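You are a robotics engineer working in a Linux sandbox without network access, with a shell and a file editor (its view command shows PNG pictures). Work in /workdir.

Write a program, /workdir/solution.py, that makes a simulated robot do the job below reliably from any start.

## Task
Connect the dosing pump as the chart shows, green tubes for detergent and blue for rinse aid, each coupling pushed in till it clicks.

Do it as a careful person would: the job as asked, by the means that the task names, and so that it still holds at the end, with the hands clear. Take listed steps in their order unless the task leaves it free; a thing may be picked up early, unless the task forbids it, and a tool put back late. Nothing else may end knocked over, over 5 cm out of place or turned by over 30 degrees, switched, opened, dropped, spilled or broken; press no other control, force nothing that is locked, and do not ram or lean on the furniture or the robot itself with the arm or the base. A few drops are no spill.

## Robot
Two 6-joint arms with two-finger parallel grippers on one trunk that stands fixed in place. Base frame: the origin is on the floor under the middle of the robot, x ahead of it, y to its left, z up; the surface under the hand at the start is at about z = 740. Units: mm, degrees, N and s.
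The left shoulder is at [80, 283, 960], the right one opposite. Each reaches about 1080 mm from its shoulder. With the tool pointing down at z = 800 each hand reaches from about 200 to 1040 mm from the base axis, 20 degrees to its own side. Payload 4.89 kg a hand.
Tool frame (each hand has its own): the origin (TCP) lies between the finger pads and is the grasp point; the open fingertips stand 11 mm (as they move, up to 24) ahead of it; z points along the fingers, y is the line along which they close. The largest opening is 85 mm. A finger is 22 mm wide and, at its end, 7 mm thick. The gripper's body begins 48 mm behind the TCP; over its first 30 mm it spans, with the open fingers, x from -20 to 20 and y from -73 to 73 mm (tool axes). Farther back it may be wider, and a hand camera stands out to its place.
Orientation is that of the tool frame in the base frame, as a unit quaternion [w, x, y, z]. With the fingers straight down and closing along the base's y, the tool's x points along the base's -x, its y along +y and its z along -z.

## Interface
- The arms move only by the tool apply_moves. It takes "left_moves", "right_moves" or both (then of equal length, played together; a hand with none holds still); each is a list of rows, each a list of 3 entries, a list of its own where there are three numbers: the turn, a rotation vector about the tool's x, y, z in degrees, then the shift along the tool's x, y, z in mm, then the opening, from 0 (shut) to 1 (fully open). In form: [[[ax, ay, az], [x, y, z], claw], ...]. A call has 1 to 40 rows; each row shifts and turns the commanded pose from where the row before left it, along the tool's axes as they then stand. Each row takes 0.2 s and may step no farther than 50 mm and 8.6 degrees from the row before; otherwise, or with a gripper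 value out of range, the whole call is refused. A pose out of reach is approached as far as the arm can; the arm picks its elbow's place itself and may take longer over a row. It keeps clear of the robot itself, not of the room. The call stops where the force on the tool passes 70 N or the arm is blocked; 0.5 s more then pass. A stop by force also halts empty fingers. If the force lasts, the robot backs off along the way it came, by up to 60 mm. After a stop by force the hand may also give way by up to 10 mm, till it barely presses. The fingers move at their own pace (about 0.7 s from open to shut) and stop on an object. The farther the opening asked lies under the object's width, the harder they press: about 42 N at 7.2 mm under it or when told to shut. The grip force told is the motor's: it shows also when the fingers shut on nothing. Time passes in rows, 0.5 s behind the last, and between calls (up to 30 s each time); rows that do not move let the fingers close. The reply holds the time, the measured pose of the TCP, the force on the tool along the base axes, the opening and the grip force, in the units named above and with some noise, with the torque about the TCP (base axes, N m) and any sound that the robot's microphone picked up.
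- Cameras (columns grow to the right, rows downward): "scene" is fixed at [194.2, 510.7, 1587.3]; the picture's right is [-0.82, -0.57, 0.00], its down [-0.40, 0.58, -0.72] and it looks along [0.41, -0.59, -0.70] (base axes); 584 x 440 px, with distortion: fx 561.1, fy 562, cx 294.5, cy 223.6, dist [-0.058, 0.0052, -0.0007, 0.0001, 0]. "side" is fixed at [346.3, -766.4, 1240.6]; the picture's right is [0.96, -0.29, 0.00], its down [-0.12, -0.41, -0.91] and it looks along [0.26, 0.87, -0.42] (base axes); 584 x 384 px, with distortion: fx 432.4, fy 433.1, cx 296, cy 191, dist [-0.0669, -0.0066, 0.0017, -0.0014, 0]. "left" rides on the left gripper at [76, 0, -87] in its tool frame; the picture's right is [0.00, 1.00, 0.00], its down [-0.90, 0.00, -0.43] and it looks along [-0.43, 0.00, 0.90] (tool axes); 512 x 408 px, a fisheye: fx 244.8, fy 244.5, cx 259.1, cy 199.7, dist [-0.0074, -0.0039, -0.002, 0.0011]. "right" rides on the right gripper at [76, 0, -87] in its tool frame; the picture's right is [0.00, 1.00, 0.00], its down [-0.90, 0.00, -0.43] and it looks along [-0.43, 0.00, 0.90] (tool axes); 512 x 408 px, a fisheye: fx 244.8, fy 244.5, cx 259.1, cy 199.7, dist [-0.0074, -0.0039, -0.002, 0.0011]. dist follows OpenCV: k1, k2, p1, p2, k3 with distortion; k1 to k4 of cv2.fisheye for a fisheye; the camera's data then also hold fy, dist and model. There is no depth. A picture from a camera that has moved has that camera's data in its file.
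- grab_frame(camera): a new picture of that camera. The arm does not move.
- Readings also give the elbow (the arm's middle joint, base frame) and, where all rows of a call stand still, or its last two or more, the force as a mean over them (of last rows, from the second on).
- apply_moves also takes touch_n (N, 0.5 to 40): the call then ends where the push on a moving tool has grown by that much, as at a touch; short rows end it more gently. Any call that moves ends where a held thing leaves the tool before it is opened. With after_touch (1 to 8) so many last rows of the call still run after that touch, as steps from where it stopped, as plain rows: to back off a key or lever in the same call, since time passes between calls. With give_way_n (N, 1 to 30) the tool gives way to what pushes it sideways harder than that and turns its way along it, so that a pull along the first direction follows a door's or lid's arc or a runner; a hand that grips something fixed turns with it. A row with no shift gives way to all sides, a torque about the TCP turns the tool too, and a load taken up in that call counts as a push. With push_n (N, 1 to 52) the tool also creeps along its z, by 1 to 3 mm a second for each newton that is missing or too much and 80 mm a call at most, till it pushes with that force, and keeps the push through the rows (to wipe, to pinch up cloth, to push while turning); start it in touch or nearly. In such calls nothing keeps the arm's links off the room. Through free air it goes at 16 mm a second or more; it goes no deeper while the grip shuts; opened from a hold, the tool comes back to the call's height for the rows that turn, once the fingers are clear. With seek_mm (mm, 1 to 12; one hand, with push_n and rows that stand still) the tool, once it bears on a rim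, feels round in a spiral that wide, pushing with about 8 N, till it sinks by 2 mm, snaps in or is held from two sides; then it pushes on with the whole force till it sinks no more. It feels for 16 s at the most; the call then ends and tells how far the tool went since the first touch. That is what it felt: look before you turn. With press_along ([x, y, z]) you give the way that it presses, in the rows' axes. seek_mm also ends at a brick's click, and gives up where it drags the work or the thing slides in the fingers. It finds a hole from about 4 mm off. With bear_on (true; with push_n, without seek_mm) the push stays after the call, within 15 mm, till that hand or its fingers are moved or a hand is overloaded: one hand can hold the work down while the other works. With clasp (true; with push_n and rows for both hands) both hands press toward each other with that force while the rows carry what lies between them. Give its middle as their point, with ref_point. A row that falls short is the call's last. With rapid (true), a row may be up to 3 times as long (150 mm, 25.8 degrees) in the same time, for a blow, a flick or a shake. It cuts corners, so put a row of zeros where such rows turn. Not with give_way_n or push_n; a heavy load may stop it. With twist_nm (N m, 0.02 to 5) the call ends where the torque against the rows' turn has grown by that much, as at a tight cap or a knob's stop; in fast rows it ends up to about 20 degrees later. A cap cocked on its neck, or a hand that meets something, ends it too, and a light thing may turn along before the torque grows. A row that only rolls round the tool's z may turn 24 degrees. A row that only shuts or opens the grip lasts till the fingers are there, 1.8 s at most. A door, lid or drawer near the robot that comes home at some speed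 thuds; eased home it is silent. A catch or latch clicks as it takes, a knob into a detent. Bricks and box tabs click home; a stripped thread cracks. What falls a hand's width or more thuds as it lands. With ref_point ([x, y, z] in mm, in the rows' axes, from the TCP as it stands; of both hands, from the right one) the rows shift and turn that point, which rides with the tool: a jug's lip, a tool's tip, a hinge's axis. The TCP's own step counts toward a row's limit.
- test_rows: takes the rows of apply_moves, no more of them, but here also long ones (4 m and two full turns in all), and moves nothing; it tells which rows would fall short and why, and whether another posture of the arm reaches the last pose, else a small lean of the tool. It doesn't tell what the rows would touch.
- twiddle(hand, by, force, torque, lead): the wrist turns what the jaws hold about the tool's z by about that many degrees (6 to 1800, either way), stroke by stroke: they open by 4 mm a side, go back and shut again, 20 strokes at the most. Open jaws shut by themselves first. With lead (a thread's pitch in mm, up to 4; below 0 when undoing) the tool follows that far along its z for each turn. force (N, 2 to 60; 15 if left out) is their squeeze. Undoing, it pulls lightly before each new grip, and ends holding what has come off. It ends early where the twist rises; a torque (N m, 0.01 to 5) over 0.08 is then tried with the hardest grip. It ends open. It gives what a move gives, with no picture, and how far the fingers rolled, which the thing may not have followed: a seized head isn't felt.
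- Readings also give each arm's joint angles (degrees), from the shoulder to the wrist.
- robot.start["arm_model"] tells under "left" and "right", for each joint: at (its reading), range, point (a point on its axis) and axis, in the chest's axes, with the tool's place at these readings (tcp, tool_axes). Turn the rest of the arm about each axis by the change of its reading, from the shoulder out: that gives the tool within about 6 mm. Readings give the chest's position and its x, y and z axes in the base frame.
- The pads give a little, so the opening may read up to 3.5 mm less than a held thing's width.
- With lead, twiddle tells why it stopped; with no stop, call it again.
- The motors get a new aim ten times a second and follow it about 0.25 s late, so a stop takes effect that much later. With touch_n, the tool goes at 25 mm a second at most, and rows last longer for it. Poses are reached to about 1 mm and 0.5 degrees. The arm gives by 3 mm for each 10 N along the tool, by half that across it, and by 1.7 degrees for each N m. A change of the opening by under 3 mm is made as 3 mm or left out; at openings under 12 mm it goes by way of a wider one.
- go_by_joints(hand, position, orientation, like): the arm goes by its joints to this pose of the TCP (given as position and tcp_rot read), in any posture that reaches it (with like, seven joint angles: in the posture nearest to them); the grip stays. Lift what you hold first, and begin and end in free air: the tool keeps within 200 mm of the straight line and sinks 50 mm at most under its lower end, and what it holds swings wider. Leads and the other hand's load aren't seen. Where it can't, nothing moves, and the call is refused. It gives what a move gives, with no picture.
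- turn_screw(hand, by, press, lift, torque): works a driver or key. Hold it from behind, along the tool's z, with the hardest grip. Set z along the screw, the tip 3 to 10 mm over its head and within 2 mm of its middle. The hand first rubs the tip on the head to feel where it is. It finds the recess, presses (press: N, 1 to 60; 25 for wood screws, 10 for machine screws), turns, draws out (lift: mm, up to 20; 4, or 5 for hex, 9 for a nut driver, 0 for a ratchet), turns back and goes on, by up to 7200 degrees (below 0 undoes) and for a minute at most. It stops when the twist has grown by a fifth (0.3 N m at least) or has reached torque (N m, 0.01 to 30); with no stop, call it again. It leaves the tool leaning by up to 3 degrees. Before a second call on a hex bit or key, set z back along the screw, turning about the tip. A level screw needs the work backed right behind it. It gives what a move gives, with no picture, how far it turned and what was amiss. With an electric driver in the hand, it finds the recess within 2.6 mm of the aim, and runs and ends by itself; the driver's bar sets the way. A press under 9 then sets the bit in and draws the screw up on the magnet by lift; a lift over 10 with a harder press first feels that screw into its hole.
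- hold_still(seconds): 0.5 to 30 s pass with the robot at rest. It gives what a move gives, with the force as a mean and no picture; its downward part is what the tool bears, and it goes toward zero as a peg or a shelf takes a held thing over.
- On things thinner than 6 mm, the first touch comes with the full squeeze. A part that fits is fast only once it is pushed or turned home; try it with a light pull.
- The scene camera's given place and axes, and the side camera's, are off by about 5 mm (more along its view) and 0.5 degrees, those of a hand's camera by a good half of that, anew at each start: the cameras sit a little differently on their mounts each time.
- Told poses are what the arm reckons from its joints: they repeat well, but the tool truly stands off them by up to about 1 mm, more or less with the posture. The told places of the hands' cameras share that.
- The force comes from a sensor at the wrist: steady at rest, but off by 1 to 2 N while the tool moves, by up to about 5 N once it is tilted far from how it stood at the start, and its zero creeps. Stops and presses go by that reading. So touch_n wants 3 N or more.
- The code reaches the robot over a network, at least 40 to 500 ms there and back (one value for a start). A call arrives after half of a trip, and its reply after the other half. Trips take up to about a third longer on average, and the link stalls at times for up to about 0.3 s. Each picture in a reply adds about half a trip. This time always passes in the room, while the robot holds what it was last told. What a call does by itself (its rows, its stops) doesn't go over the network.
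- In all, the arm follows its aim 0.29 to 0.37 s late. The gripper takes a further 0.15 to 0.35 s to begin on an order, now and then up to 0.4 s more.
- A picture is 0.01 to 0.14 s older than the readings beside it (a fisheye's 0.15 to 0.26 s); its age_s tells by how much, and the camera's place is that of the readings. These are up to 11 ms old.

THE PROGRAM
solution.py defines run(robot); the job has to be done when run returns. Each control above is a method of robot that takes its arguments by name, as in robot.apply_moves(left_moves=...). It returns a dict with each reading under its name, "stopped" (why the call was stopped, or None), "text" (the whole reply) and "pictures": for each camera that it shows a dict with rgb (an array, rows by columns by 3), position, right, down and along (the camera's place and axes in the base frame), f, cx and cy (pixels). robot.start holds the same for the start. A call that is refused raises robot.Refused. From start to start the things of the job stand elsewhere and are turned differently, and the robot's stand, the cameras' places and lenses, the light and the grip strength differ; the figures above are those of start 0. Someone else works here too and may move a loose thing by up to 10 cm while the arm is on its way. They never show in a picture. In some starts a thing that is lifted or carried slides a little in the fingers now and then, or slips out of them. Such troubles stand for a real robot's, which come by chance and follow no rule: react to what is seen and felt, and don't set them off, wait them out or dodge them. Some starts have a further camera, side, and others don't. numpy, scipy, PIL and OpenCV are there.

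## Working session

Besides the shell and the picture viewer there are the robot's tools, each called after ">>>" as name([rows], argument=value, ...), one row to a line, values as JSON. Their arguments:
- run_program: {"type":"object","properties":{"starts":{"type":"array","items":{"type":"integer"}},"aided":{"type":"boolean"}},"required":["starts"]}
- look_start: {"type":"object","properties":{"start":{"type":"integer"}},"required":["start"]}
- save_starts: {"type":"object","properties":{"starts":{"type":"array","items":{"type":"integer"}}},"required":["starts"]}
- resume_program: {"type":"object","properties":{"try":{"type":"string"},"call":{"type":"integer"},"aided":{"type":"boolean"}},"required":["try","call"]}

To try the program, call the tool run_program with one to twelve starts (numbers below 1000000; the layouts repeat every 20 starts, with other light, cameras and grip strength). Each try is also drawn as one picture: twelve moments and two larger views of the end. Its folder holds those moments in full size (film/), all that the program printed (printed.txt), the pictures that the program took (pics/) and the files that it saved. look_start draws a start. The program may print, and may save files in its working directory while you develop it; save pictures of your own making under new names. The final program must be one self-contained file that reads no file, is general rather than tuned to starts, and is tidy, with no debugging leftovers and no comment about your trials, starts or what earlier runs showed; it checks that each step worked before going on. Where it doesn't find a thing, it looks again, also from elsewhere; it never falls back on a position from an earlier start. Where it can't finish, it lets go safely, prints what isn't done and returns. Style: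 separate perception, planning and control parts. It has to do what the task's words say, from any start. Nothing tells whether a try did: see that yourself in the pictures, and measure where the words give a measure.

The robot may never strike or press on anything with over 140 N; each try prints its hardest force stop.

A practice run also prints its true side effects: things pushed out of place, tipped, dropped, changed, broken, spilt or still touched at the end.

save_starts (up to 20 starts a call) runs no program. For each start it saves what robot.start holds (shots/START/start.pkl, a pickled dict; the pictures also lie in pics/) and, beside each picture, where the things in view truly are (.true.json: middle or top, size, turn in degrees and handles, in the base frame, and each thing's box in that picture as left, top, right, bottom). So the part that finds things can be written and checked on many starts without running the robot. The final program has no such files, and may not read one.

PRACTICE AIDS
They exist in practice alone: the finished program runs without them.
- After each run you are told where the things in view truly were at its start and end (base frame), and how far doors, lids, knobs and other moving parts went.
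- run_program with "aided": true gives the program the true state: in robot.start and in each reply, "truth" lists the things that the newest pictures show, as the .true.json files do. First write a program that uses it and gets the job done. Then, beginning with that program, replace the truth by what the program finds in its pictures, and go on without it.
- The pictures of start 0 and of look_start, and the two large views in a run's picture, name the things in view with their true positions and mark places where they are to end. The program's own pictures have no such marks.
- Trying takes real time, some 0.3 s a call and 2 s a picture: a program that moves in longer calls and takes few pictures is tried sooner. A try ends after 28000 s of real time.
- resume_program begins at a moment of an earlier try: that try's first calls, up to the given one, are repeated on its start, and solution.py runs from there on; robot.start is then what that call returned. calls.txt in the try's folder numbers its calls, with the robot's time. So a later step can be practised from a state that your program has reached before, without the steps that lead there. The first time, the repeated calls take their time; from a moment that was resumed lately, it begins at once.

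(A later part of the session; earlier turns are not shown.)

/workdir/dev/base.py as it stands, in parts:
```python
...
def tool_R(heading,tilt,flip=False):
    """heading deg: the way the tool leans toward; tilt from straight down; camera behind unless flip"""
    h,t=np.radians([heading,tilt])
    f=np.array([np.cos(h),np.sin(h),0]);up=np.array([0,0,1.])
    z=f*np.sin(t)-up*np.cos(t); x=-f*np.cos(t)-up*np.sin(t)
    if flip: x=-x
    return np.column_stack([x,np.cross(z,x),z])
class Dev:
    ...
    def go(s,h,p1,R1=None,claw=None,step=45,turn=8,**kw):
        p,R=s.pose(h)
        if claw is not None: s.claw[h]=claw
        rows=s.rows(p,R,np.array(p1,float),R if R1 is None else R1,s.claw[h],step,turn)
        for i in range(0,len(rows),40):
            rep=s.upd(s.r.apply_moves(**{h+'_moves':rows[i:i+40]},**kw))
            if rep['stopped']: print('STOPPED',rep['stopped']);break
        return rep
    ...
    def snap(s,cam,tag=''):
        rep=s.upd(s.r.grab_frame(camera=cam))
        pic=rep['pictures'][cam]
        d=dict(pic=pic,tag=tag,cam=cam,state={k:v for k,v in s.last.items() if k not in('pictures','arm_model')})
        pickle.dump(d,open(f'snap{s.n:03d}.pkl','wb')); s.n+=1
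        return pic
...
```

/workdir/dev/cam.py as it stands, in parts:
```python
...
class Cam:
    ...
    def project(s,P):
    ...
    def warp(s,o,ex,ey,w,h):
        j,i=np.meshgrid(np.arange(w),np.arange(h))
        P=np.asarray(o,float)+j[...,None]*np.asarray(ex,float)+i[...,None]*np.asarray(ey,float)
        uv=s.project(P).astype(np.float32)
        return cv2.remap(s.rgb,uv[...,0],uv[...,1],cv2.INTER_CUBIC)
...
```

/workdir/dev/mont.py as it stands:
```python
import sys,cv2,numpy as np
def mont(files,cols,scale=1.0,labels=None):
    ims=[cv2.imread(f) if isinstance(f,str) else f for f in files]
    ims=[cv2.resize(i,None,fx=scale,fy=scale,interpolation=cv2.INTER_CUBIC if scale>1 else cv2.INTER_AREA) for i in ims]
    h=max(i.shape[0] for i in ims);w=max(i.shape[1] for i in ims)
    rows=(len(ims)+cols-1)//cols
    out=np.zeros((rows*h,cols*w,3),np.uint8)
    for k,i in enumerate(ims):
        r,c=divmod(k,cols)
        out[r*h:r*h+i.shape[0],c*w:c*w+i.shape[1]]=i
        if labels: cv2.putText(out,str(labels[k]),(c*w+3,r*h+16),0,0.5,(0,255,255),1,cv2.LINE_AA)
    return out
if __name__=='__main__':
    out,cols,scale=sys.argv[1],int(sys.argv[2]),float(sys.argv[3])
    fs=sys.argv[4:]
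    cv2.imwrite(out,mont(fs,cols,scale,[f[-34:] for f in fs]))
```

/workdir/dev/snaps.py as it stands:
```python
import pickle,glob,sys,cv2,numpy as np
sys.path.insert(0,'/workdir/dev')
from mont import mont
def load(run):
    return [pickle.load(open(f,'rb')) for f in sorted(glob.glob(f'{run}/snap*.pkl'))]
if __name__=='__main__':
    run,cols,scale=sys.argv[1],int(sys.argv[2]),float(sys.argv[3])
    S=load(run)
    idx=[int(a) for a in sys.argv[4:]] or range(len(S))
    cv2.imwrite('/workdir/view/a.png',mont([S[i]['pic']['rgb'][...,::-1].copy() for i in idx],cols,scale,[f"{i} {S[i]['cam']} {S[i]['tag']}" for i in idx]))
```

```bash
cd /workdir; R=$(ls -d runs/* | tail -1); echo $R; python3 dev/snaps.py $R 4 0.9 1 3 5 7 4 6 8 10 11 12 14 16
```

```text
runs/005_start2
```

View /workdir/view/a.png

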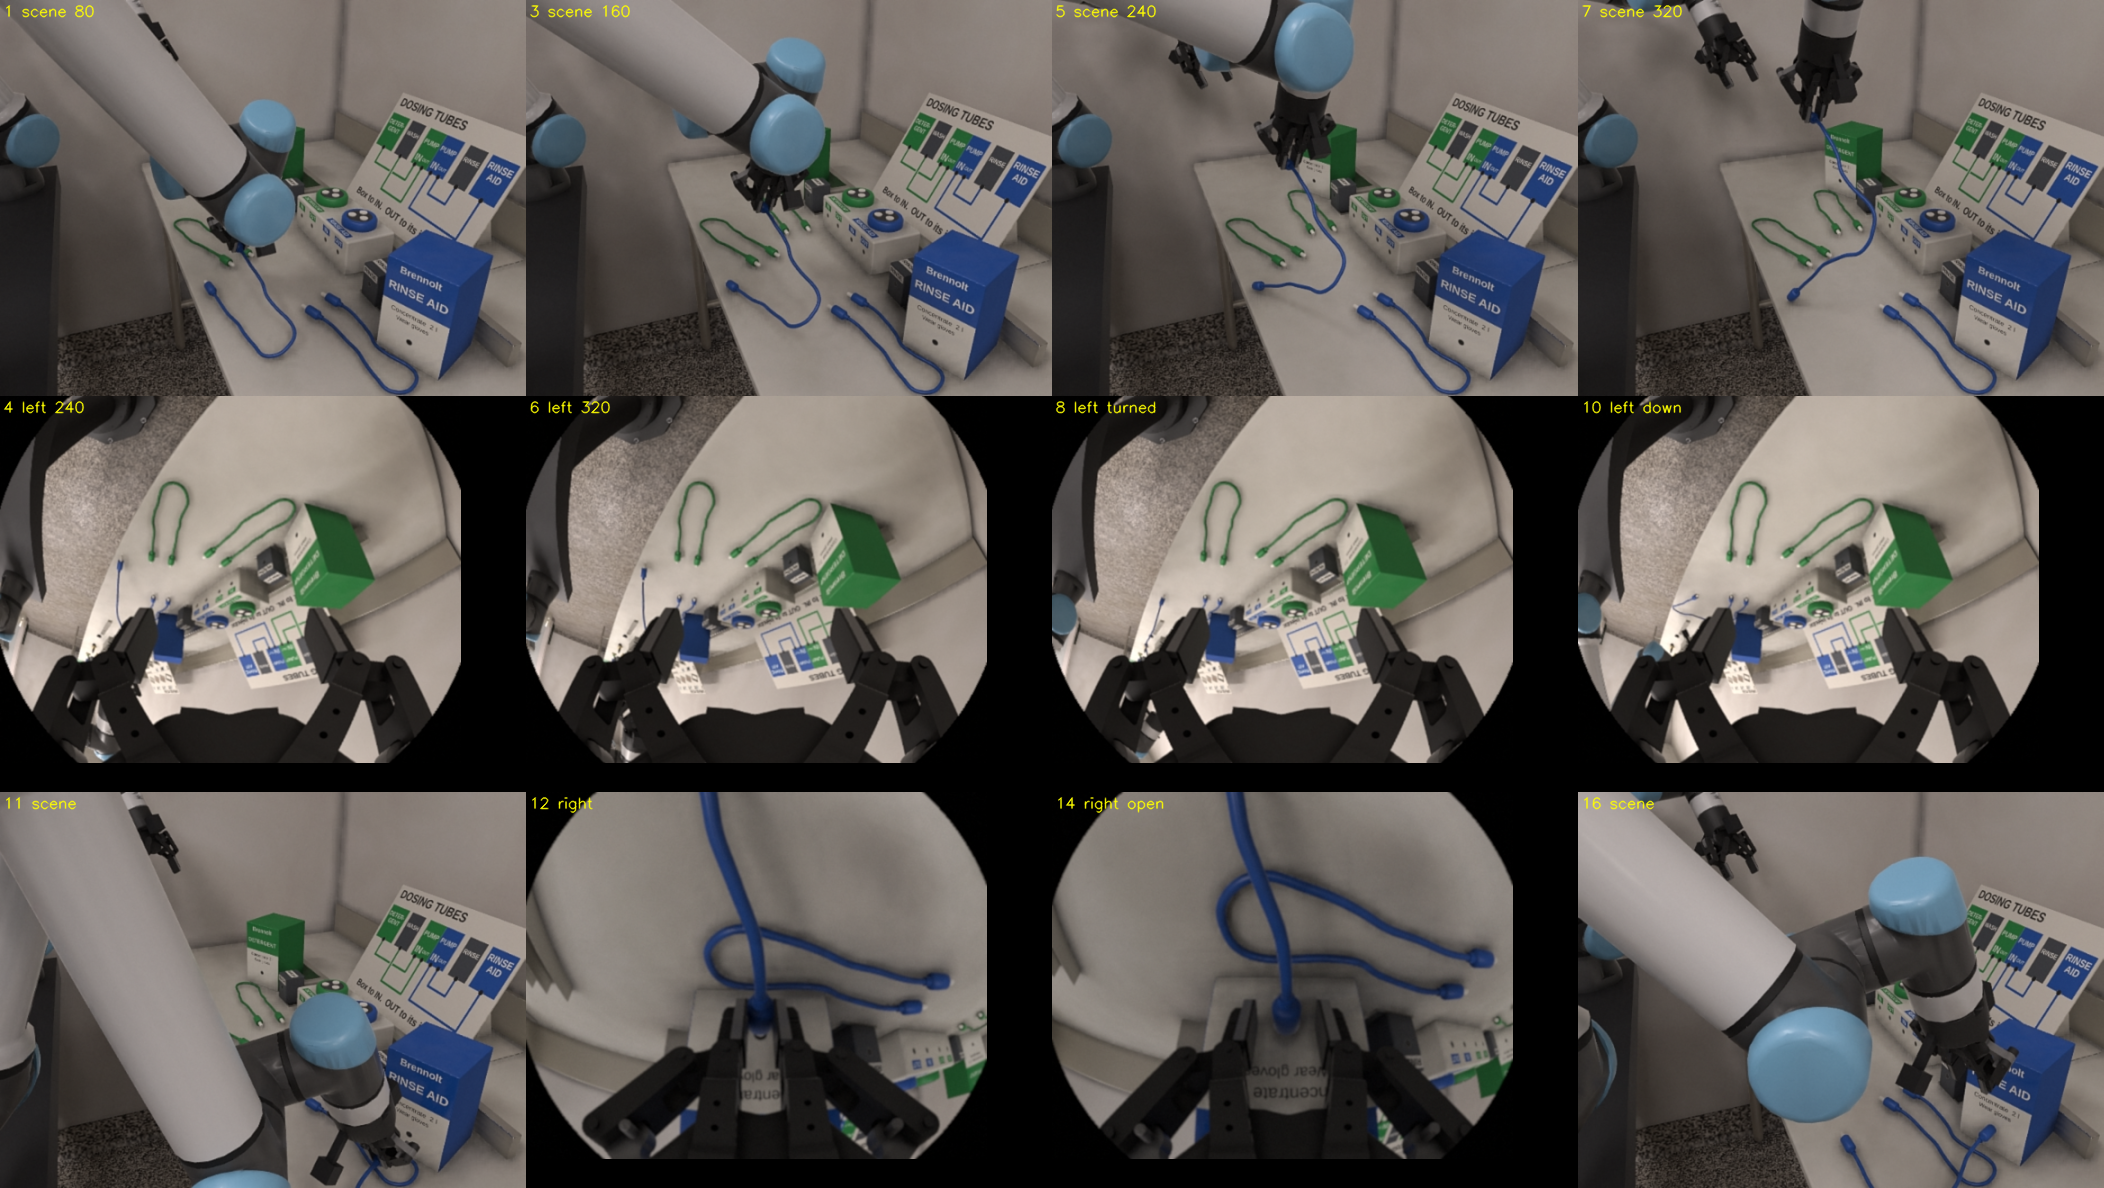

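```bash
cd /workdir; cat > dev/e5.py <<'E'
def run(robot):
    d=Dev(robot); T=robot.start['truth']
    pickle.dump(T,open('truth.pkl','wb'))
    bx={t['name'][0]:t for t in T if t['name'].endswith('box')}
    mid=(np.array(bx['d']['centre'])+bx['r']['centre'])/2; fx=mid[0]-25; cy=mid[1]
    R0=tool_R(0,0); R1=tool_R(0,28)
    def cam_at(h,c,R): d.go(h,np.array(c)-R@[76,0,-87],R)
    for h,s in(('left',1),('right',-1)):
        d.go(h,[560,s*220,1080],R0); d.snap(h,'over')
    d.go('right',[450,-480,1080],R0)
    for h,s,col,b in(('left',1,'green','d'),('right',-1,'blue','r')):
        cam_at(h,[fx-170,cy+s*100,1060],R0); d.snap(h,'tubeA')
        cam_at(h,[fx-200,cy+s*300,1090],R0); d.snap(h,'tubeB')
        cam_at(h,[fx-230,cy,910],R1); d.snap(h,'pump')
        cam_at(h,[fx-200,cy+s*55,870],R1); d.snap(h,'pump2')
        cam_at(h,[fx-200,cy+s*190,870],R1); d.snap(h,'inj')
        bh=bx[b]['yaw']+90; n=np.array([np.cos(np.radians(bh)),np.sin(np.radians(bh)),0])
        port=np.array(bx[b]['centre'])-55*n; port[2]=780
        cam_at(h,port-200*n+[0,0,90],tool_R(bh,28)); d.snap(h,'box')
        cam_at(h,[fx-200,cy+s*200,1060],R0)
        d.go(h,[450,s*480,1080],R0)
E
cat dev/base.py dev/e5.py > solution.py
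```

```text
(no output)
```

>>> run_program(starts=[0,1,2,3,4,5,6,7,8,9], aided=true)

```text
start 0: the program ran to its end; ended at 36 s after 33 calls; force stops 0; side effects: none; picture: runs/006_start0/film.png
truly, at the start (base frame, mm): green dosing tube middle [613.0, 172.0, 744.0]; green coupling middle [558.0, 55.0, 748.0], turned -179.0 degrees; green coupling middle [609.0, 43.0, 748.0], turned -130.0 degrees; green dosing tube middle [638.0, 283.0, 745.0]; green coupling middle [601.0, 172.0, 748.0], turned -3.0 degrees; green coupling middle [648.0, 150.0, 748.0], turned -44.0 degrees; blue dosing tube middle [545.0, -279.0, 744.0]; blue coupling middle [464.0, -178.0, 748.0], turned -134.0 degrees; blue coupling middle [510.0, -154.0, 748.0], turned -119.0 degrees; blue dosing tube middle [591.0, -160.0, 744.0]; blue coupling middle [513.0, -56.0, 748.0], turned -136.0 degrees; blue coupling middle [561.0, -34.0, 748.0], turned -121.0 degrees; detergent box middle [706.0, 389.0, 825.0], turned -74.0 degrees; rinse aid box middle [711.0, -305.0, 825.0], turned -86.0 degrees
truly, at the end (base frame, mm): green dosing tube middle [613.0, 172.0, 744.0]; green coupling middle [558.0, 55.0, 748.0], turned -179.0 degrees; green coupling middle [609.0, 43.0, 748.0], turned -130.0 degrees; green dosing tube middle [638.0, 283.0, 745.0]; green coupling middle [601.0, 172.0, 748.0], turned -3.0 degrees; green coupling middle [648.0, 150.0, 748.0], turned -44.0 degrees; blue dosing tube middle [545.0, -279.0, 744.0]; blue coupling middle [464.0, -178.0, 748.0], turned -134.0 degrees; blue coupling middle [510.0, -154.0, 748.0], turned -119.0 degrees; blue dosing tube middle [591.0, -160.0, 744.0]; blue coupling middle [513.0, -56.0, 748.0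], turned -136.0 degrees; blue coupling middle [561.0, -34.0, 748.0], turned -121.0 degrees; detergent box middle [706.0, 389.0, 825.0], turned -74.0 degrees; clamp bar middle [500.0, -680.0, 746.0], turned -90.0 degrees; steel baffle middle [665.0, -534.0, 749.0], turned -90.0 degrees; rinse aid box middle [711.0, -305.0, 825.0], turned -86.0 degrees

start 1: the program ran to its end; ended at 42 s after 33 calls; force stops 0; side effects: none; picture: runs/006_start1/film.png
truly, at the start (base frame, mm): green dosing tube middle [482.0, 98.0, 744.0]; green coupling middle [485.0, -32.0, 748.0], turned -153.0 degrees; green coupling middle [536.0, -21.0, 748.0], turned -100.0 degrees; green dosing tube middle [687.0, 58.0, 744.0]; green coupling middle [618.0, -50.0, 748.0], turned -171.0 degrees; green coupling middle [665.0, -72.0, 748.0], turned -136.0 degrees; blue dosing tube middle [503.0, -378.0, 744.0]; blue coupling middle [482.0, -250.0, 748.0], turned -163.0 degrees; blue coupling middle [534.0, -252.0, 748.0], turned -149.0 degrees; blue dosing tube middle [617.0, -295.0, 744.0]; blue coupling middle [570.0, -174.0, 748.0], turned -151.0 degrees; blue coupling middle [621.0, -165.0, 748.0], turned -137.0 degrees; rinse aid box middle [761.0, -386.0, 825.0], turned -102.0 degrees; detergent box middle [789.0, 237.0, 825.0], turned -95.0 degrees; steel baffle middle [715.0, -634.0, 749.0], turned -90.0 degrees; steel baffle middle [715.0, -696.0, 749.0], turned -90.0 degrees
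truly, at the end (base frame, mm): green dosing tube middle [482.0, 98.0, 744.0]; green coupling middle [485.0, -32.0, 748.0], turned -153.0 degrees; green coupling middle [536.0, -21.0, 748.0], turned -100.0 degrees; green dosing tube middle [687.0, 58.0, 744.0]; green coupling middle [618.0, -50.0, 748.0], turned -171.0 degrees; green coupling middle [665.0, -72.0, 748.0], turned -136.0 degrees; blue dosing tube middle [503.0, -378.0, 744.0]; blue coupling middle [482.0, -250.0, 748.0], turned -163.0 degrees; blue coupling middle [534.0, -252.0, 748.0], turned -149.0 degrees; blue dosing tube middle [617.0, -295.0, 744.0]; blue coupling middle [570.0, -174.0, 748.0], turned -151.0 degrees; blue coupling middle [621.0, -165.0, 748.0], turned -137.0 degrees; rinse aid box middle [761.0, -386.0, 825.0], turned -102.0 degrees
STOPPED stopped in row 10 (left hand): the arm was blocked (forearm on something outside); the commanded pose is now the measured one

start 2: the program ran to its end; ended at 35 s after 33 calls; force stops 0; side effects: none; picture: runs/006_start2/film.png
truly, at the start (base frame, mm): green dosing tube middle [469.0, 120.0, 744.0]; green coupling middle [489.0, -8.0, 748.0], turned -146.0 degrees; green coupling middle [537.0, 10.0, 748.0], turned -109.0 degrees; green dosing tube middle [627.0, 220.0, 744.0]; green coupling middle [595.0, 94.0, 748.0], turned -169.0 degrees; green coupling middle [647.0, 92.0, 748.0], turned -131.0 degrees; blue dosing tube middle [472.0, -212.0, 744.0]; blue coupling middle [437.0, -87.0, 748.0], turned -156.0 degrees; blue coupling middle [489.0, -83.0, 748.0], turned -142.0 degrees; blue dosing tube middle [627.0, -330.0, 744.0]; blue coupling middle [580.0, -217.0, 748.0], turned -123.0 degrees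; blue coupling middle [629.0, -198.0, 748.0], turned -137.0 degrees; detergent box middle [724.0, 310.0, 825.0], turned -62.0 degrees; rinse aid box middle [716.0, -349.0, 825.0], turned -67.0 degrees
truly, at the end (base frame, mm): green dosing tube middle [469.0, 120.0, 744.0]; green coupling middle [489.0, -8.0, 748.0], turned -146.0 degrees; green coupling middle [537.0, 10.0, 748.0], turned -109.0 degrees; green dosing tube middle [627.0, 220.0, 744.0]; green coupling middle [595.0, 94.0, 748.0], turned -169.0 degrees; green coupling middle [647.0, 92.0, 748.0], turned -131.0 degrees; blue dosing tube middle [472.0, -212.0, 744.0]; blue coupling middle [437.0, -87.0, 748.0], turned -156.0 degrees; blue coupling middle [489.0, -83.0, 748.0], turned -142.0 degrees; blue dosing tube middle [627.0, -330.0, 744.0]; blue coupling middle [580.0, -217.0, 748.0], turned -123.0 degrees; blue coupling middle [629.0, -198.0, 748.0], turned -137.0 degrees; rinse aid box middle [716.0, -349.0, 825.0], turned -67.0 degrees; steel baffle middle [665.0, -584.0, 749.0], turned -90.0 degrees; detergent box middle [724.0, 310.0, 825.0], turned -62.0 degrees; clamp bar middle [500.0, -730.0, 746.0], turned -90.0 degrees

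start 3: the program ran to its end; ended at 44 s after 33 calls; force stops 0; side effects: none; picture: runs/006_start3/film.png
truly, at the start (base frame, mm): green dosing tube middle [511.0, 71.0, 744.0]; green coupling middle [449.0, -38.0, 748.0], turned -174.0 degrees; green coupling middle [496.0, -61.0, 748.0], turned -49.0 degrees; green dosing tube middle [598.0, 121.0, 744.0]; green coupling middle [529.0, 11.0, 748.0], turned 169.0 degrees; green coupling middle [577.0, -7.0, 748.0], turned -139.0 degrees; blue dosing tube middle [482.0, -419.0, 744.0]; blue coupling middle [474.0, -289.0, 748.0], turned -169.0 degrees; blue coupling middle [526.0, -297.0, 748.0], turned -155.0 degrees; blue dosing tube middle [634.0, -227.0, 744.0]; blue coupling middle [554.0, -132.0, 748.0], turned -107.0 degrees; blue coupling middle [595.0, -101.0, 748.0], turned -98.0 degrees; detergent box middle [691.0, 285.0, 825.0], turned -82.0 degrees; rinse aid box middle [730.0, -412.0, 825.0], turned -97.0 degrees
truly, at the end (base frame, mm): green dosing tube middle [511.0, 71.0, 744.0]; green coupling middle [449.0, -38.0, 748.0], turned -174.0 degrees; green coupling middle [496.0, -61.0, 748.0], turned -49.0 degrees; green dosing tube middle [598.0, 121.0, 744.0]; green coupling middle [529.0, 11.0, 748.0], turned 169.0 degrees; green coupling middle [577.0, -7.0, 748.0], turned -139.0 degrees; blue dosing tube middle [482.0, -419.0, 744.0]; blue coupling middle [474.0, -289.0, 748.0], turned -169.0 degrees; blue coupling middle [526.0, -297.0, 748.0], turned -155.0 degrees; blue dosing tube middle [634.0, -227.0, 744.0]; blue coupling middle [554.0, -132.0, 748.0], turned -107.0 degrees; blue coupling middle [595.0, -101.0, 748.0], turned -98.0 degrees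; rinse aid box middle [730.0, -412.0, 825.0], turned -97.0 degrees; detergent box middle [691.0, 285.0, 825.0], turned -82.0 degrees; steel baffle middle [665.0, -634.0, 749.0], turned -90.0 degrees
STOPPED stopped in row 9 (left hand): the arm was blocked (forearm on something outside); the commanded pose is now the measured one

start 4: the program ran to its end; ended at 48 s after 33 calls; force stops 0; side effects: none; picture: runs/006_start4/film.png
truly, at the start (base frame, mm): green dosing tube middle [434.0, 185.0, 744.0]; green coupling middle [462.0, 76.0, 748.0], turned -163.0 degrees; green coupling middle [513.0, 79.0, 748.0], turned -52.0 degrees; green dosing tube middle [478.0, 330.0, 744.0]; green coupling middle [451.0, 203.0, 748.0], turned -116.0 degrees; green coupling middle [503.0, 202.0, 748.0], turned -117.0 degrees; blue dosing tube middle [395.0, -273.0, 744.0]; blue coupling middle [377.0, -145.0, 748.0], turned -164.0 degrees; blue coupling middle [429.0, -148.0, 748.0], turned -174.0 degrees; blue dosing tube middle [452.0, -148.0, 744.0]; blue coupling middle [415.0, -20.0, 748.0], turned -109.0 degrees; blue coupling middle [465.0, -32.0, 748.0], turned -165.0 degrees; rinse aid box middle [617.0, -281.0, 825.0], turned -101.0 degrees; detergent box middle [639.0, 383.0, 825.0], turned -87.0 degrees; tube chart middle [852.0, 61.0, 873.0], turned -90.0 degrees; steel baffle middle [565.0, -534.0, 749.0], turned -90.0 degrees
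truly, at the end (base frame, mm): green dosing tube middle [434.0, 185.0, 744.0]; green coupling middle [462.0, 76.0, 748.0], turned -163.0 degrees; green coupling middle [513.0, 79.0, 748.0], turned -52.0 degrees; green dosing tube middle [478.0, 330.0, 744.0]; green coupling middle [451.0, 203.0, 748.0], turned -116.0 degrees; green coupling middle [503.0, 202.0, 748.0], turned -117.0 degrees; blue dosing tube middle [395.0, -273.0, 744.0]; blue coupling middle [377.0, -145.0, 748.0], turned -164.0 degrees; blue coupling middle [429.0, -148.0, 748.0], turned -174.0 degrees; blue dosing tube middle [452.0, -148.0, 744.0]; blue coupling middle [415.0, -20.0, 748.0], turned -109.0 degrees; blue coupling middle [465.0, -32.0, 748.0], turned -165.0 degrees; detergent box middle [639.0, 383.0, 825.0], turned -87.0 degrees; steel baffle middle [565.0, -534.0, 749.0], turned -90.0 degrees; rinse aid box middle [617.0, -281.0, 825.0], turned -101.0 degrees; steel baffle middle [565.0, -596.0, 749.0], turned -90.0 degrees

start 5: the program ran to its end; ended at 37 s after 33 calls; force stops 0; side effects: none; picture: runs/006_start5/film.png
truly, at the start (base frame, mm): green dosing tube middle [600.0, 302.0, 744.0]; green coupling middle [555.0, 181.0, 748.0], turned -176.0 degrees; green coupling middle [606.0, 173.0, 748.0], turned -138.0 degrees; green dosing tube middle [717.0, 255.0, 744.0]; green coupling middle [661.0, 146.0, 748.0], turned 174.0 degrees; green coupling middle [707.0, 122.0, 748.0], turned -93.0 degrees; blue dosing tube middle [519.0, -105.0, 744.0]; blue coupling middle [571.0, 14.0, 748.0], turned 141.0 degrees; blue coupling middle [614.0, -17.0, 748.0], turned 151.0 degrees; blue dosing tube middle [628.0, -267.0, 744.0]; blue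 coupling middle [646.0, -139.0, 748.0], turned 180.0 degrees; blue coupling middle [695.0, -157.0, 748.0], turned -166.0 degrees; rinse aid box middle [813.0, -328.0, 825.0], turned -104.0 degrees; detergent box middle [811.0, 366.0, 825.0], turned -90.0 degrees; steel baffle middle [765.0, -534.0, 749.0], turned -90.0 degrees
truly, at the end (base frame, mm): green dosing tube middle [600.0, 302.0, 744.0]; green coupling middle [555.0, 181.0, 748.0], turned -176.0 degrees; green coupling middle [606.0, 173.0, 748.0], turned -138.0 degrees; green dosing tube middle [717.0, 255.0, 744.0]; green coupling middle [661.0, 146.0, 748.0], turned 174.0 degrees; green coupling middle [707.0, 122.0, 748.0], turned -93.0 degrees; blue dosing tube middle [519.0, -105.0, 744.0]; blue coupling middle [571.0, 14.0, 748.0], turned 141.0 degrees; blue coupling middle [614.0, -17.0, 748.0], turned 151.0 degrees; blue dosing tube middle [628.0, -267.0, 744.0]; blue coupling middle [646.0, -139.0, 748.0], turned 180.0 degrees; blue coupling middle [695.0, -157.0, 748.0], turned -166.0 degrees; clamp bar middle [600.0, -680.0, 746.0], turned -90.0 degrees

start 6: the program ran to its end; ended at 37 s after 33 calls; force stops 0; side effects: none; picture: runs/006_start6/film.png
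truly, at the start (base frame, mm): green dosing tube middle [636.0, 102.0, 744.0]; green coupling middle [619.0, 4.0, 748.0], turned 153.0 degrees; green coupling middle [662.0, -24.0, 748.0], turned -59.0 degrees; green dosing tube middle [627.0, 261.0, 744.0]; green coupling middle [655.0, 135.0, 748.0], turned -155.0 degrees; green coupling middle [703.0, 156.0, 748.0], turned -91.0 degrees; blue dosing tube middle [498.0, -303.0, 744.0]; blue coupling middle [475.0, -176.0, 748.0], turned -162.0 degrees; blue coupling middle [527.0, -177.0, 748.0], turned -148.0 degrees; blue dosing tube middle [584.0, -225.0, 744.0]; blue coupling middle [521.0, -111.0, 748.0], turned -143.0 degrees; blue coupling middle [571.0, -96.0, 748.0], turned -129.0 degrees; detergent box middle [791.0, 271.0, 825.0], turned -88.0 degrees; rinse aid box middle [757.0, -415.0, 825.0], turned -104.0 degrees
truly, at the end (base frame, mm): green dosing tube middle [636.0, 102.0, 744.0]; green coupling middle [619.0, 4.0, 748.0], turned 153.0 degrees; green coupling middle [662.0, -24.0, 748.0], turned -59.0 degrees; green dosing tube middle [627.0, 261.0, 744.0]; green coupling middle [655.0, 135.0, 748.0], turned -155.0 degrees; green coupling middle [703.0, 156.0, 748.0], turned -91.0 degrees; blue dosing tube middle [498.0, -303.0, 744.0]; blue coupling middle [475.0, -176.0, 748.0], turned -162.0 degrees; blue coupling middle [527.0, -177.0, 748.0], turned -148.0 degrees; blue dosing tube middle [584.0, -225.0, 744.0]; blue coupling middle [521.0, -111.0, 748.0], turned -143.0 degrees; blue coupling middle [571.0, -96.0, 748.0], turned -129.0 degrees; rinse aid box middle [757.0, -415.0, 825.0], turned -104.0 degrees
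STOPPED stopped in row 10 (left hand): the arm was blocked (forearm on something outside); the commanded pose is now the measured one

start 7: the program ran to its end; ended at 48 s after 33 calls; force stops 0; side effects: none; picture: runs/006_start7/film.png
truly, at the start (base frame, mm): green dosing tube middle [536.0, 180.0, 751.0]; green coupling middle [447.0, 85.0, 748.0], turned 178.0 degrees; green coupling middle [493.0, 61.0, 748.0], turned -28.0 degrees; green dosing tube middle [512.0, 286.0, 744.0]; green coupling middle [535.0, 159.0, 748.0], turned -122.0 degrees; green coupling middle [584.0, 178.0, 748.0], turned 19.0 degrees; blue dosing tube middle [459.0, -151.0, 744.0]; blue coupling middle [486.0, -25.0, 748.0], turned 176.0 degrees; blue coupling middle [534.0, -46.0, 748.0], turned -170.0 degrees; blue dosing tube middle [545.0, -268.0, 744.0]; blue coupling middle [563.0, -139.0, 748.0], turned 180.0 degrees; blue coupling middle [612.0, -157.0, 748.0], turned -166.0 degrees; rinse aid box middle [704.0, -306.0, 825.0], turned -86.0 degrees; detergent box middle [702.0, 333.0, 825.0], turned -84.0 degrees; steel baffle middle [665.0, -534.0, 749.0], turned -90.0 degrees; steel baffle middle [665.0, -596.0, 749.0], turned -90.0 degrees
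truly, at the end (base frame, mm): green dosing tube middle [536.0, 180.0, 751.0]; green coupling middle [447.0, 85.0, 748.0], turned 178.0 degrees; green coupling middle [493.0, 61.0, 748.0], turned -28.0 degrees; green dosing tube middle [512.0, 286.0, 744.0]; green coupling middle [535.0, 159.0, 748.0], turned -122.0 degrees; green coupling middle [584.0, 178.0, 748.0], turned 19.0 degrees; blue dosing tube middle [459.0, -151.0, 744.0]; blue coupling middle [486.0, -25.0, 748.0], turned 176.0 degrees; blue coupling middle [534.0, -46.0, 748.0], turned -170.0 degrees; blue dosing tube middle [545.0, -268.0, 744.0]; blue coupling middle [563.0, -139.0, 748.0], turned 180.0 degrees; blue coupling middle [612.0, -157.0, 748.0], turned -166.0 degrees; detergent box middle [702.0, 333.0, 825.0], turned -84.0 degrees; clamp bar middle [500.0, -680.0, 746.0], turned -90.0 degrees; rinse aid box middle [704.0, -306.0, 825.0], turned -86.0 degrees; steel baffle middle [665.0, -534.0, 749.0], turned -90.0 degrees

start 8: the program ran to its end; ended at 35 s after 33 calls; force stops 0; side effects: none; picture: runs/006_start8/film.png
truly, at the start (base frame, mm): green dosing tube middle [340.0, 406.0, 744.0]; green coupling middle [351.0, 276.0, 748.0], turned -150.0 degrees; green coupling middle [401.0, 291.0, 748.0], turned 6.0 degrees; green dosing tube middle [434.0, 249.0, 744.0]; green coupling middle [441.0, 116.0, 748.0], turned -129.0 degrees; green coupling middle [486.0, 142.0, 748.0], turned -32.0 degrees; blue dosing tube middle [416.0, -106.0, 744.0]; blue coupling middle [404.0, 23.0, 748.0], turned -167.0 degrees; blue coupling middle [456.0, 17.0, 748.0], turned -153.0 degrees; blue dosing tube middle [518.0, -178.0, 744.0]; blue coupling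 middle [501.0, -50.0, 748.0], turned -164.0 degrees; blue coupling middle [553.0, -53.0, 748.0], turned -150.0 degrees; detergent box middle [624.0, 410.0, 825.0], turned -90.0 degrees; rinse aid box middle [607.0, -254.0, 825.0], turned -104.0 degrees; tube chart middle [846.0, 32.0, 873.0], turned -96.0 degrees
truly, at the end (base frame, mm): green dosing tube middle [340.0, 406.0, 744.0]; green coupling middle [351.0, 276.0, 748.0], turned -150.0 degrees; green coupling middle [401.0, 291.0, 748.0], turned 6.0 degrees; green dosing tube middle [434.0, 249.0, 744.0]; green coupling middle [441.0, 116.0, 748.0], turned -129.0 degrees; green coupling middle [486.0, 142.0, 748.0], turned -32.0 degrees; blue dosing tube middle [416.0, -106.0, 744.0]; blue coupling middle [404.0, 23.0, 748.0], turned -167.0 degrees; blue coupling middle [456.0, 17.0, 748.0], turned -153.0 degrees; blue dosing tube middle [518.0, -178.0, 744.0]; blue coupling middle [501.0, -50.0, 748.0], turned -164.0 degrees; blue coupling middle [553.0, -53.0, 748.0], turned -150.0 degrees; detergent box middle [624.0, 410.0, 825.0], turned -90.0 degrees; steel baffle middle [565.0, -484.0, 749.0], turned -90.0 degrees; steel baffle middle [565.0, -546.0, 749.0], turned -90.0 degrees; clamp bar middle [400.0, -630.0, 746.0], turned -90.0 degrees

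start 9: the program ran to its end; ended at 37 s after 33 calls; force stops 0; side effects: none; picture: runs/006_start9/film.png
truly, at the start (base frame, mm): green dosing tube middle [326.0, 54.0, 744.0]; green coupling middle [334.0, -76.0, 748.0], turned -162.0 degrees; green coupling middle [384.0, -63.0, 748.0], turned -42.0 degrees; green dosing tube middle [503.0, 248.0, 744.0]; green coupling middle [454.0, 128.0, 748.0], turned -177.0 degrees; green coupling middle [505.0, 118.0, 748.0], turned -139.0 degrees; blue dosing tube middle [430.0, -324.0, 744.0]; blue coupling middle [344.0, -227.0, 748.0], turned -130.0 degrees; blue coupling middle [389.0, -201.0, 748.0], turned -110.0 degrees; blue dosing tube middle [545.0, -345.0, 753.0]; blue coupling middle [485.0, -244.0, 748.0], turned 19.0 degrees; blue coupling middle [528.0, -214.0, 749.0], turned -56.0 degrees; detergent box middle [630.0, 239.0, 825.0], turned -96.0 degrees; rinse aid box middle [639.0, -389.0, 825.0], turned -94.0 degrees; tube chart middle [824.0, -71.0, 873.0], turned -89.0 degrees
truly, at the end (base frame, mm): green dosing tube middle [326.0, 54.0, 744.0]; green coupling middle [334.0, -76.0, 748.0], turned -162.0 degrees; green coupling middle [384.0, -63.0, 748.0], turned -42.0 degrees; green dosing tube middle [503.0, 248.0, 744.0]; green coupling middle [454.0, 128.0, 748.0], turned -177.0 degrees; green coupling middle [505.0, 118.0, 748.0], turned -139.0 degrees; blue dosing tube middle [430.0, -324.0, 744.0]; blue coupling middle [344.0, -227.0, 748.0], turned -130.0 degrees; blue coupling middle [389.0, -201.0, 748.0], turned -110.0 degrees; blue dosing tube middle [545.0, -345.0, 753.0]; blue coupling middle [485.0, -244.0, 748.0], turned 19.0 degrees; blue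 coupling middle [528.0, -214.0, 749.0], turned -56.0 degrees; rinse aid box middle [639.0, -389.0, 825.0], turned -94.0 degrees; detergent box middle [630.0, 239.0, 825.0], turned -96.0 degrees; steel baffle middle [565.0, -634.0, 749.0], turned -90.0 degrees; steel baffle middle [565.0, -696.0, 749.0], turned -90.0 degrees
STOPPED stopped in row 9 (left hand): the arm was blocked (forearm on something outside); the commanded pose is now the measured one
```

```bash
cd /workdir; python3 - <<'E'
import sys;sys.path.insert(0,'dev')
from cam import *;from snaps import *
from scipy.spatial.transform import Rotation as Rot
def links(model,q):
    R=np.eye(3);t=np.zeros(3);pts=[]
    for a0,a,p,ax in zip(model['at'],q,model['point'],model['axis']):
        p=np.array(p);pts.append(R@p+t)
        Ri=Rot.from_rotvec(np.radians(a-a0)*np.array(ax)).as_matrix()
        t=t+R@(p-Ri@p);R=R@Ri
    return np.array(pts+[R@model['tcp']+t])+[0,0,960]
ims=[]
for s in (1,3,6,9,2):
    S=load(f'runs/006_start{s}');st=S[-1]['state']
    m=pickle.load(open(f'shots/{s}/start.pkl','rb'))['arm_model']['left']
    print(s,st['left_position'],st['left_joint angles'],links(m,st['left_joint angles']).round().tolist()[3:])
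for s in (1,3,8):
    S=load(f'runs/006_start{s}')
    c=Cam(S[3]['pic']); im=c.warp([1150,850,740],[0,-1.5,0],[-1.5,0,0],600,620)[...,::-1].copy()
    for y in range(0,900,100): cv2.line(im,(int((850-y)/1.5),0),(int((850-y)/1.5),620),(0,160,160));cv2.putText(im,str(y),(int((850-y)/1.5),610),0,.4,(0,0,255))
    for x in range(300,1200,100): cv2.line(im,(0,int((1150-x)/1.5)),(600,int((1150-x)/1.5)),(0,160,160));cv2.putText(im,str(x),(0,int((1150-x)/1.5)),0,.4,(0,0,255))
    ims.append(im)
ims+=[cv2.imread(f'runs/006_start{s}/film/11_'+[f for f in __import__('os').listdir(f'runs/006_start{s}/film') if f.startswith('11_')][0][3:]) for s in (1,3,9)]
cv2.imwrite('view/a.png',mont(ims,3))
E
```

```text
1 [455.5, 456.3, 1076.5] [-25.4, -15.8, 0.0, 113.2, 97.4, 89.3, -25.5] [[-41.0, 364.0, 1369.0], [310.0, 531.0, 1318.0], [364.0, 416.0, 1318.0], [455.0, 458.0, 1218.0], [456.0, 456.0, 1076.0]]
3 [452.8, 458.0, 1075.0] [-25.7, -16.1, 0.0, 113.6, 97.4, 89.5, -26.0] [[-43.0, 363.0, 1368.0], [307.0, 531.0, 1317.0], [362.0, 417.0, 1317.0], [452.0, 459.0, 1217.0], [453.0, 458.0, 1075.0]]
6 [454.1, 469.3, 1077.6] [-27.1, -15.8, 0.0, 113.1, 97.5, 89.8, -27.0] [[-40.0, 361.0, 1369.0], [306.0, 538.0, 1319.0], [364.0, 425.0, 1319.0], [454.0, 471.0, 1220.0], [454.0, 470.0, 1077.0]]
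9 [451.8, 456.8, 1075.0] [-25.5, -16.2, 0.0, 113.6, 97.2, 89.6, -25.6] [[-44.0, 363.0, 1368.0], [307.0, 530.0, 1318.0], [361.0, 415.0, 1318.0], [452.0, 458.0, 1217.0], [452.0, 456.0, 1075.0]]
2 [452.2, 480.0, 1079.7] [-28.5, -15.6, 0.0, 112.5, 96.6, 89.9, -28.5] [[-37.0, 359.0, 1369.0], [305.0, 545.0, 1322.0], [366.0, 433.0, 1322.0], [453.0, 481.0, 1222.0], [452.0, 480.0, 1080.0]]
```

View /workdir/view/a.png

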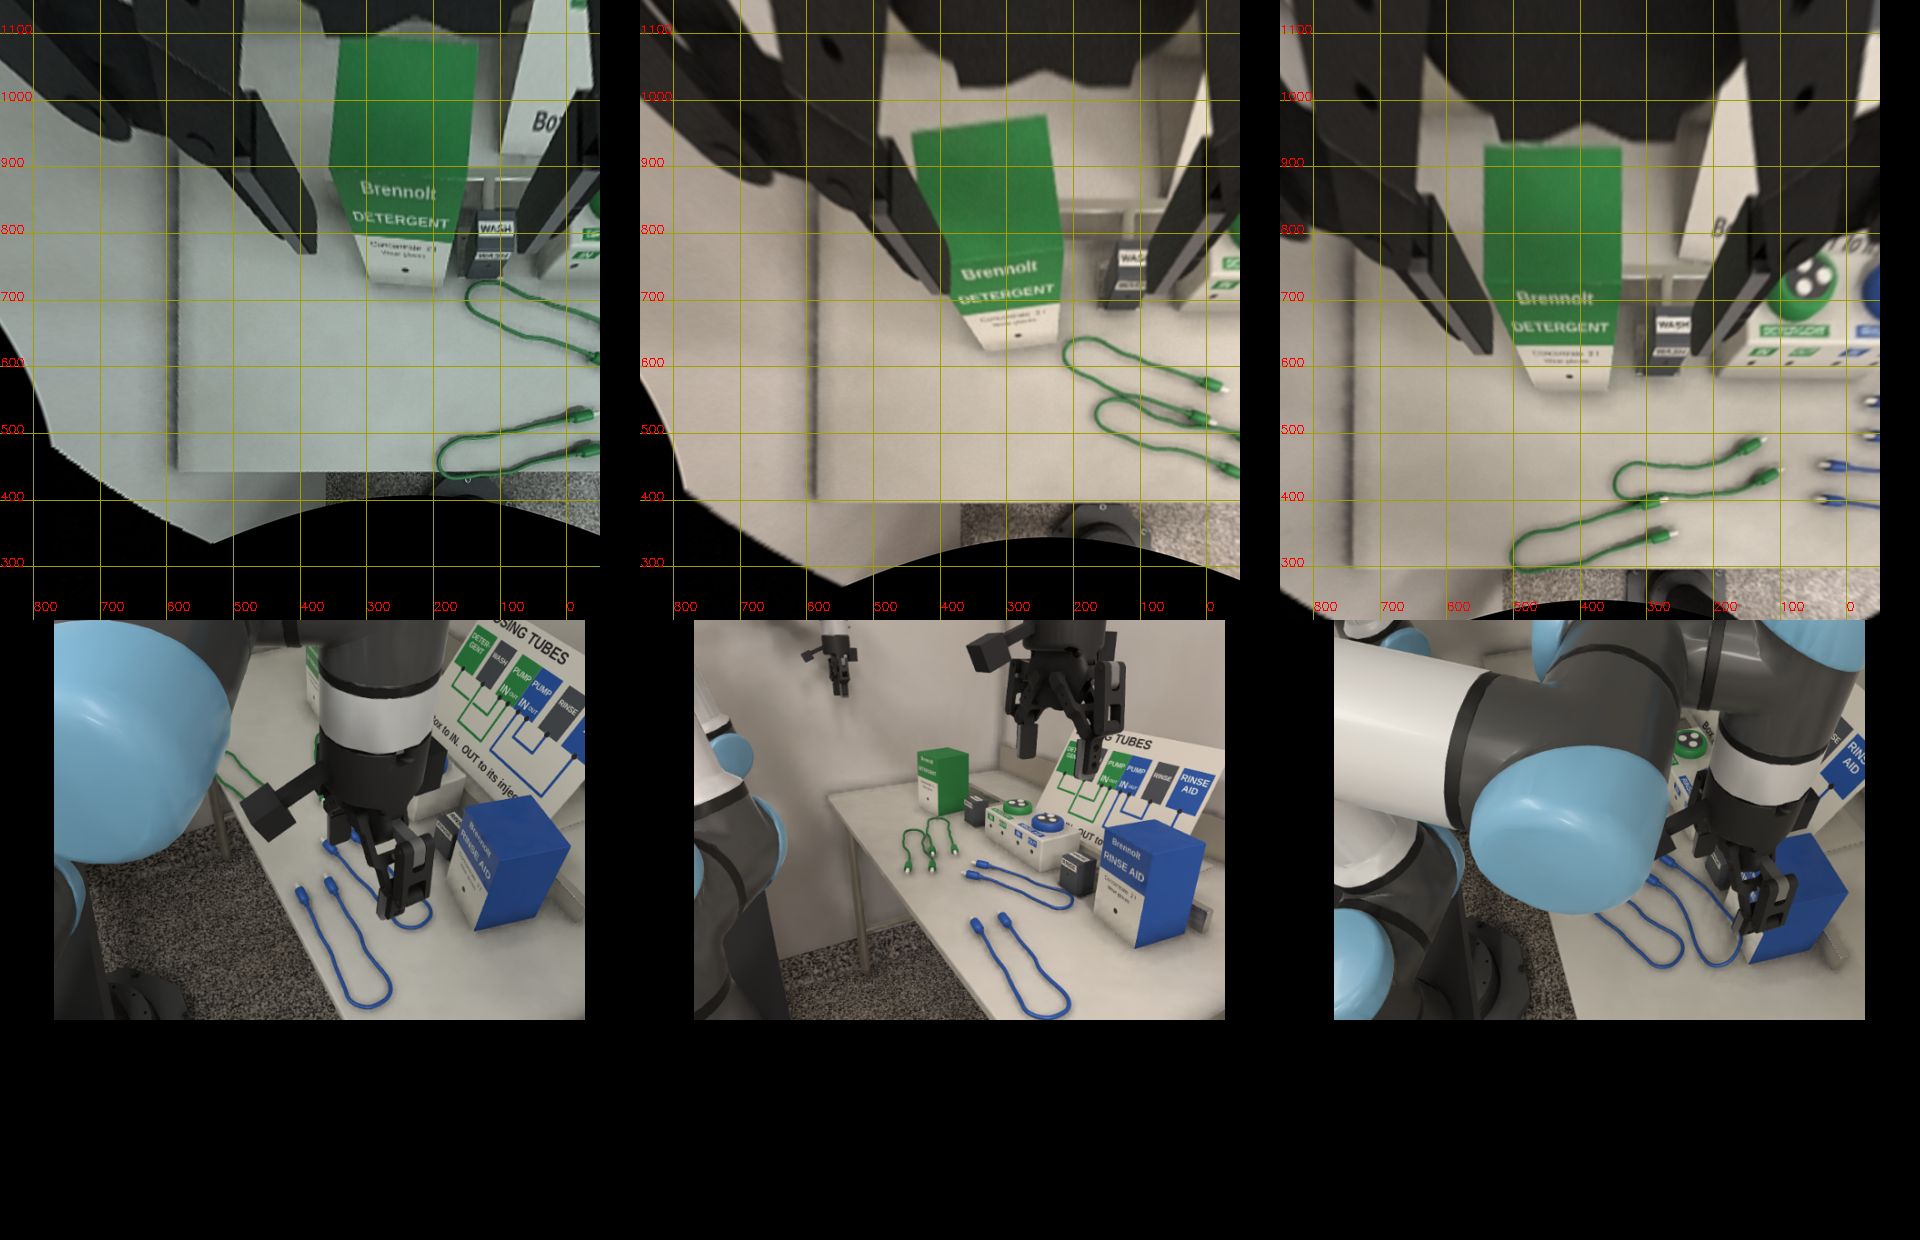

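```bash
cd /workdir; cat >> dev/cam.py <<'E'
from scipy.spatial.transform import Rotation as Rot
def quat_R(q): return Rot.from_quat([q[1],q[2],q[3],q[0]]).as_matrix()
def toolcam(pic,state,h):
    c=Cam(pic);R=quat_R(state[h+'_tcp_rot']);p=np.array(state[h+'_position'])
    c.p=R.T@(c.p-p);c.R=R.T@c.R;return c
E
python3 - <<'E'
import sys;sys.path.insert(0,'dev')
from cam import *;from snaps import *
ims=[]
for s,h in ((3,'right'),(3,'left'),(4,'right'),(8,'left')):
    S=[x for x in load(f'runs/006_start{s}') if x['cam']==h]
    cs=[toolcam(x['pic'],x['state'],h) for x in S]
    print(s,h,[c.p.round(1).tolist() for c in cs[:3]],cs[0].R.round(4).tolist())
    c=cs[0]
    im=np.max([x['pic']['rgb'] for x in S],0)
    k=6
    big=cv2.resize((255*(im/255.)**.7).astype(np.uint8)[...,::-1],None,fx=k,fy=k,interpolation=cv2.INTER_CUBIC)
    for sg in(1,-1):
        for a,b in [([11,42.6,11],[-11,42.6,11]),([-11,42.6,11],[-11,42.6,-26]),([11,42.6,11],[11,49.6,11]),([11,49.6,11],[11,49.6,-26]),([11,42.6,11],[11,42.6,-26])]:
            P=np.linspace(a,b,10)*[1,sg,1];uv=(c.project(P)+.5)*k-.5
            cv2.polylines(big,[uv.round().astype(np.int32)],False,(0,0,255),1)
    ims.append(np.hstack([big[220*k:310*k,115*k:195*k],big[220*k:310*k,320*k:400*k]]))
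cv2.imwrite('view/a.png',mont(ims,2))
E
```

```text
3 right [[75.6, 0.0, -86.5], [75.5, 0.2, -86.9], [75.3, 0.4, -86.9]] [[0.0004, -0.9028, -0.43], [1.0, -0.0004, 0.0017], [-0.0017, -0.43, 0.9028]]
3 left [[77.2, -1.0, -86.5], [77.3, 0.2, -86.6], [77.2, -0.6, -86.8]] [[0.0007, -0.9026, -0.4305], [1.0, -0.0009, 0.0035], [-0.0035, -0.4305, 0.9026]]
4 right [[76.4, -0.9, -86.9], [76.3, -1.1, -86.4], [76.5, -0.2, -86.5]] [[0.0005, -0.9028, -0.4301], [1.0, -0.0004, 0.002], [-0.002, -0.4301, 0.9028]]
8 left [[75.7, -0.5, -86.6], [75.7, -0.6, -86.6], [75.6, -1.3, -86.7]] [[0.0007, -0.9026, -0.4305], [1.0, 0.0013, -0.0011], [0.0015, -0.4305, 0.9026]]
```

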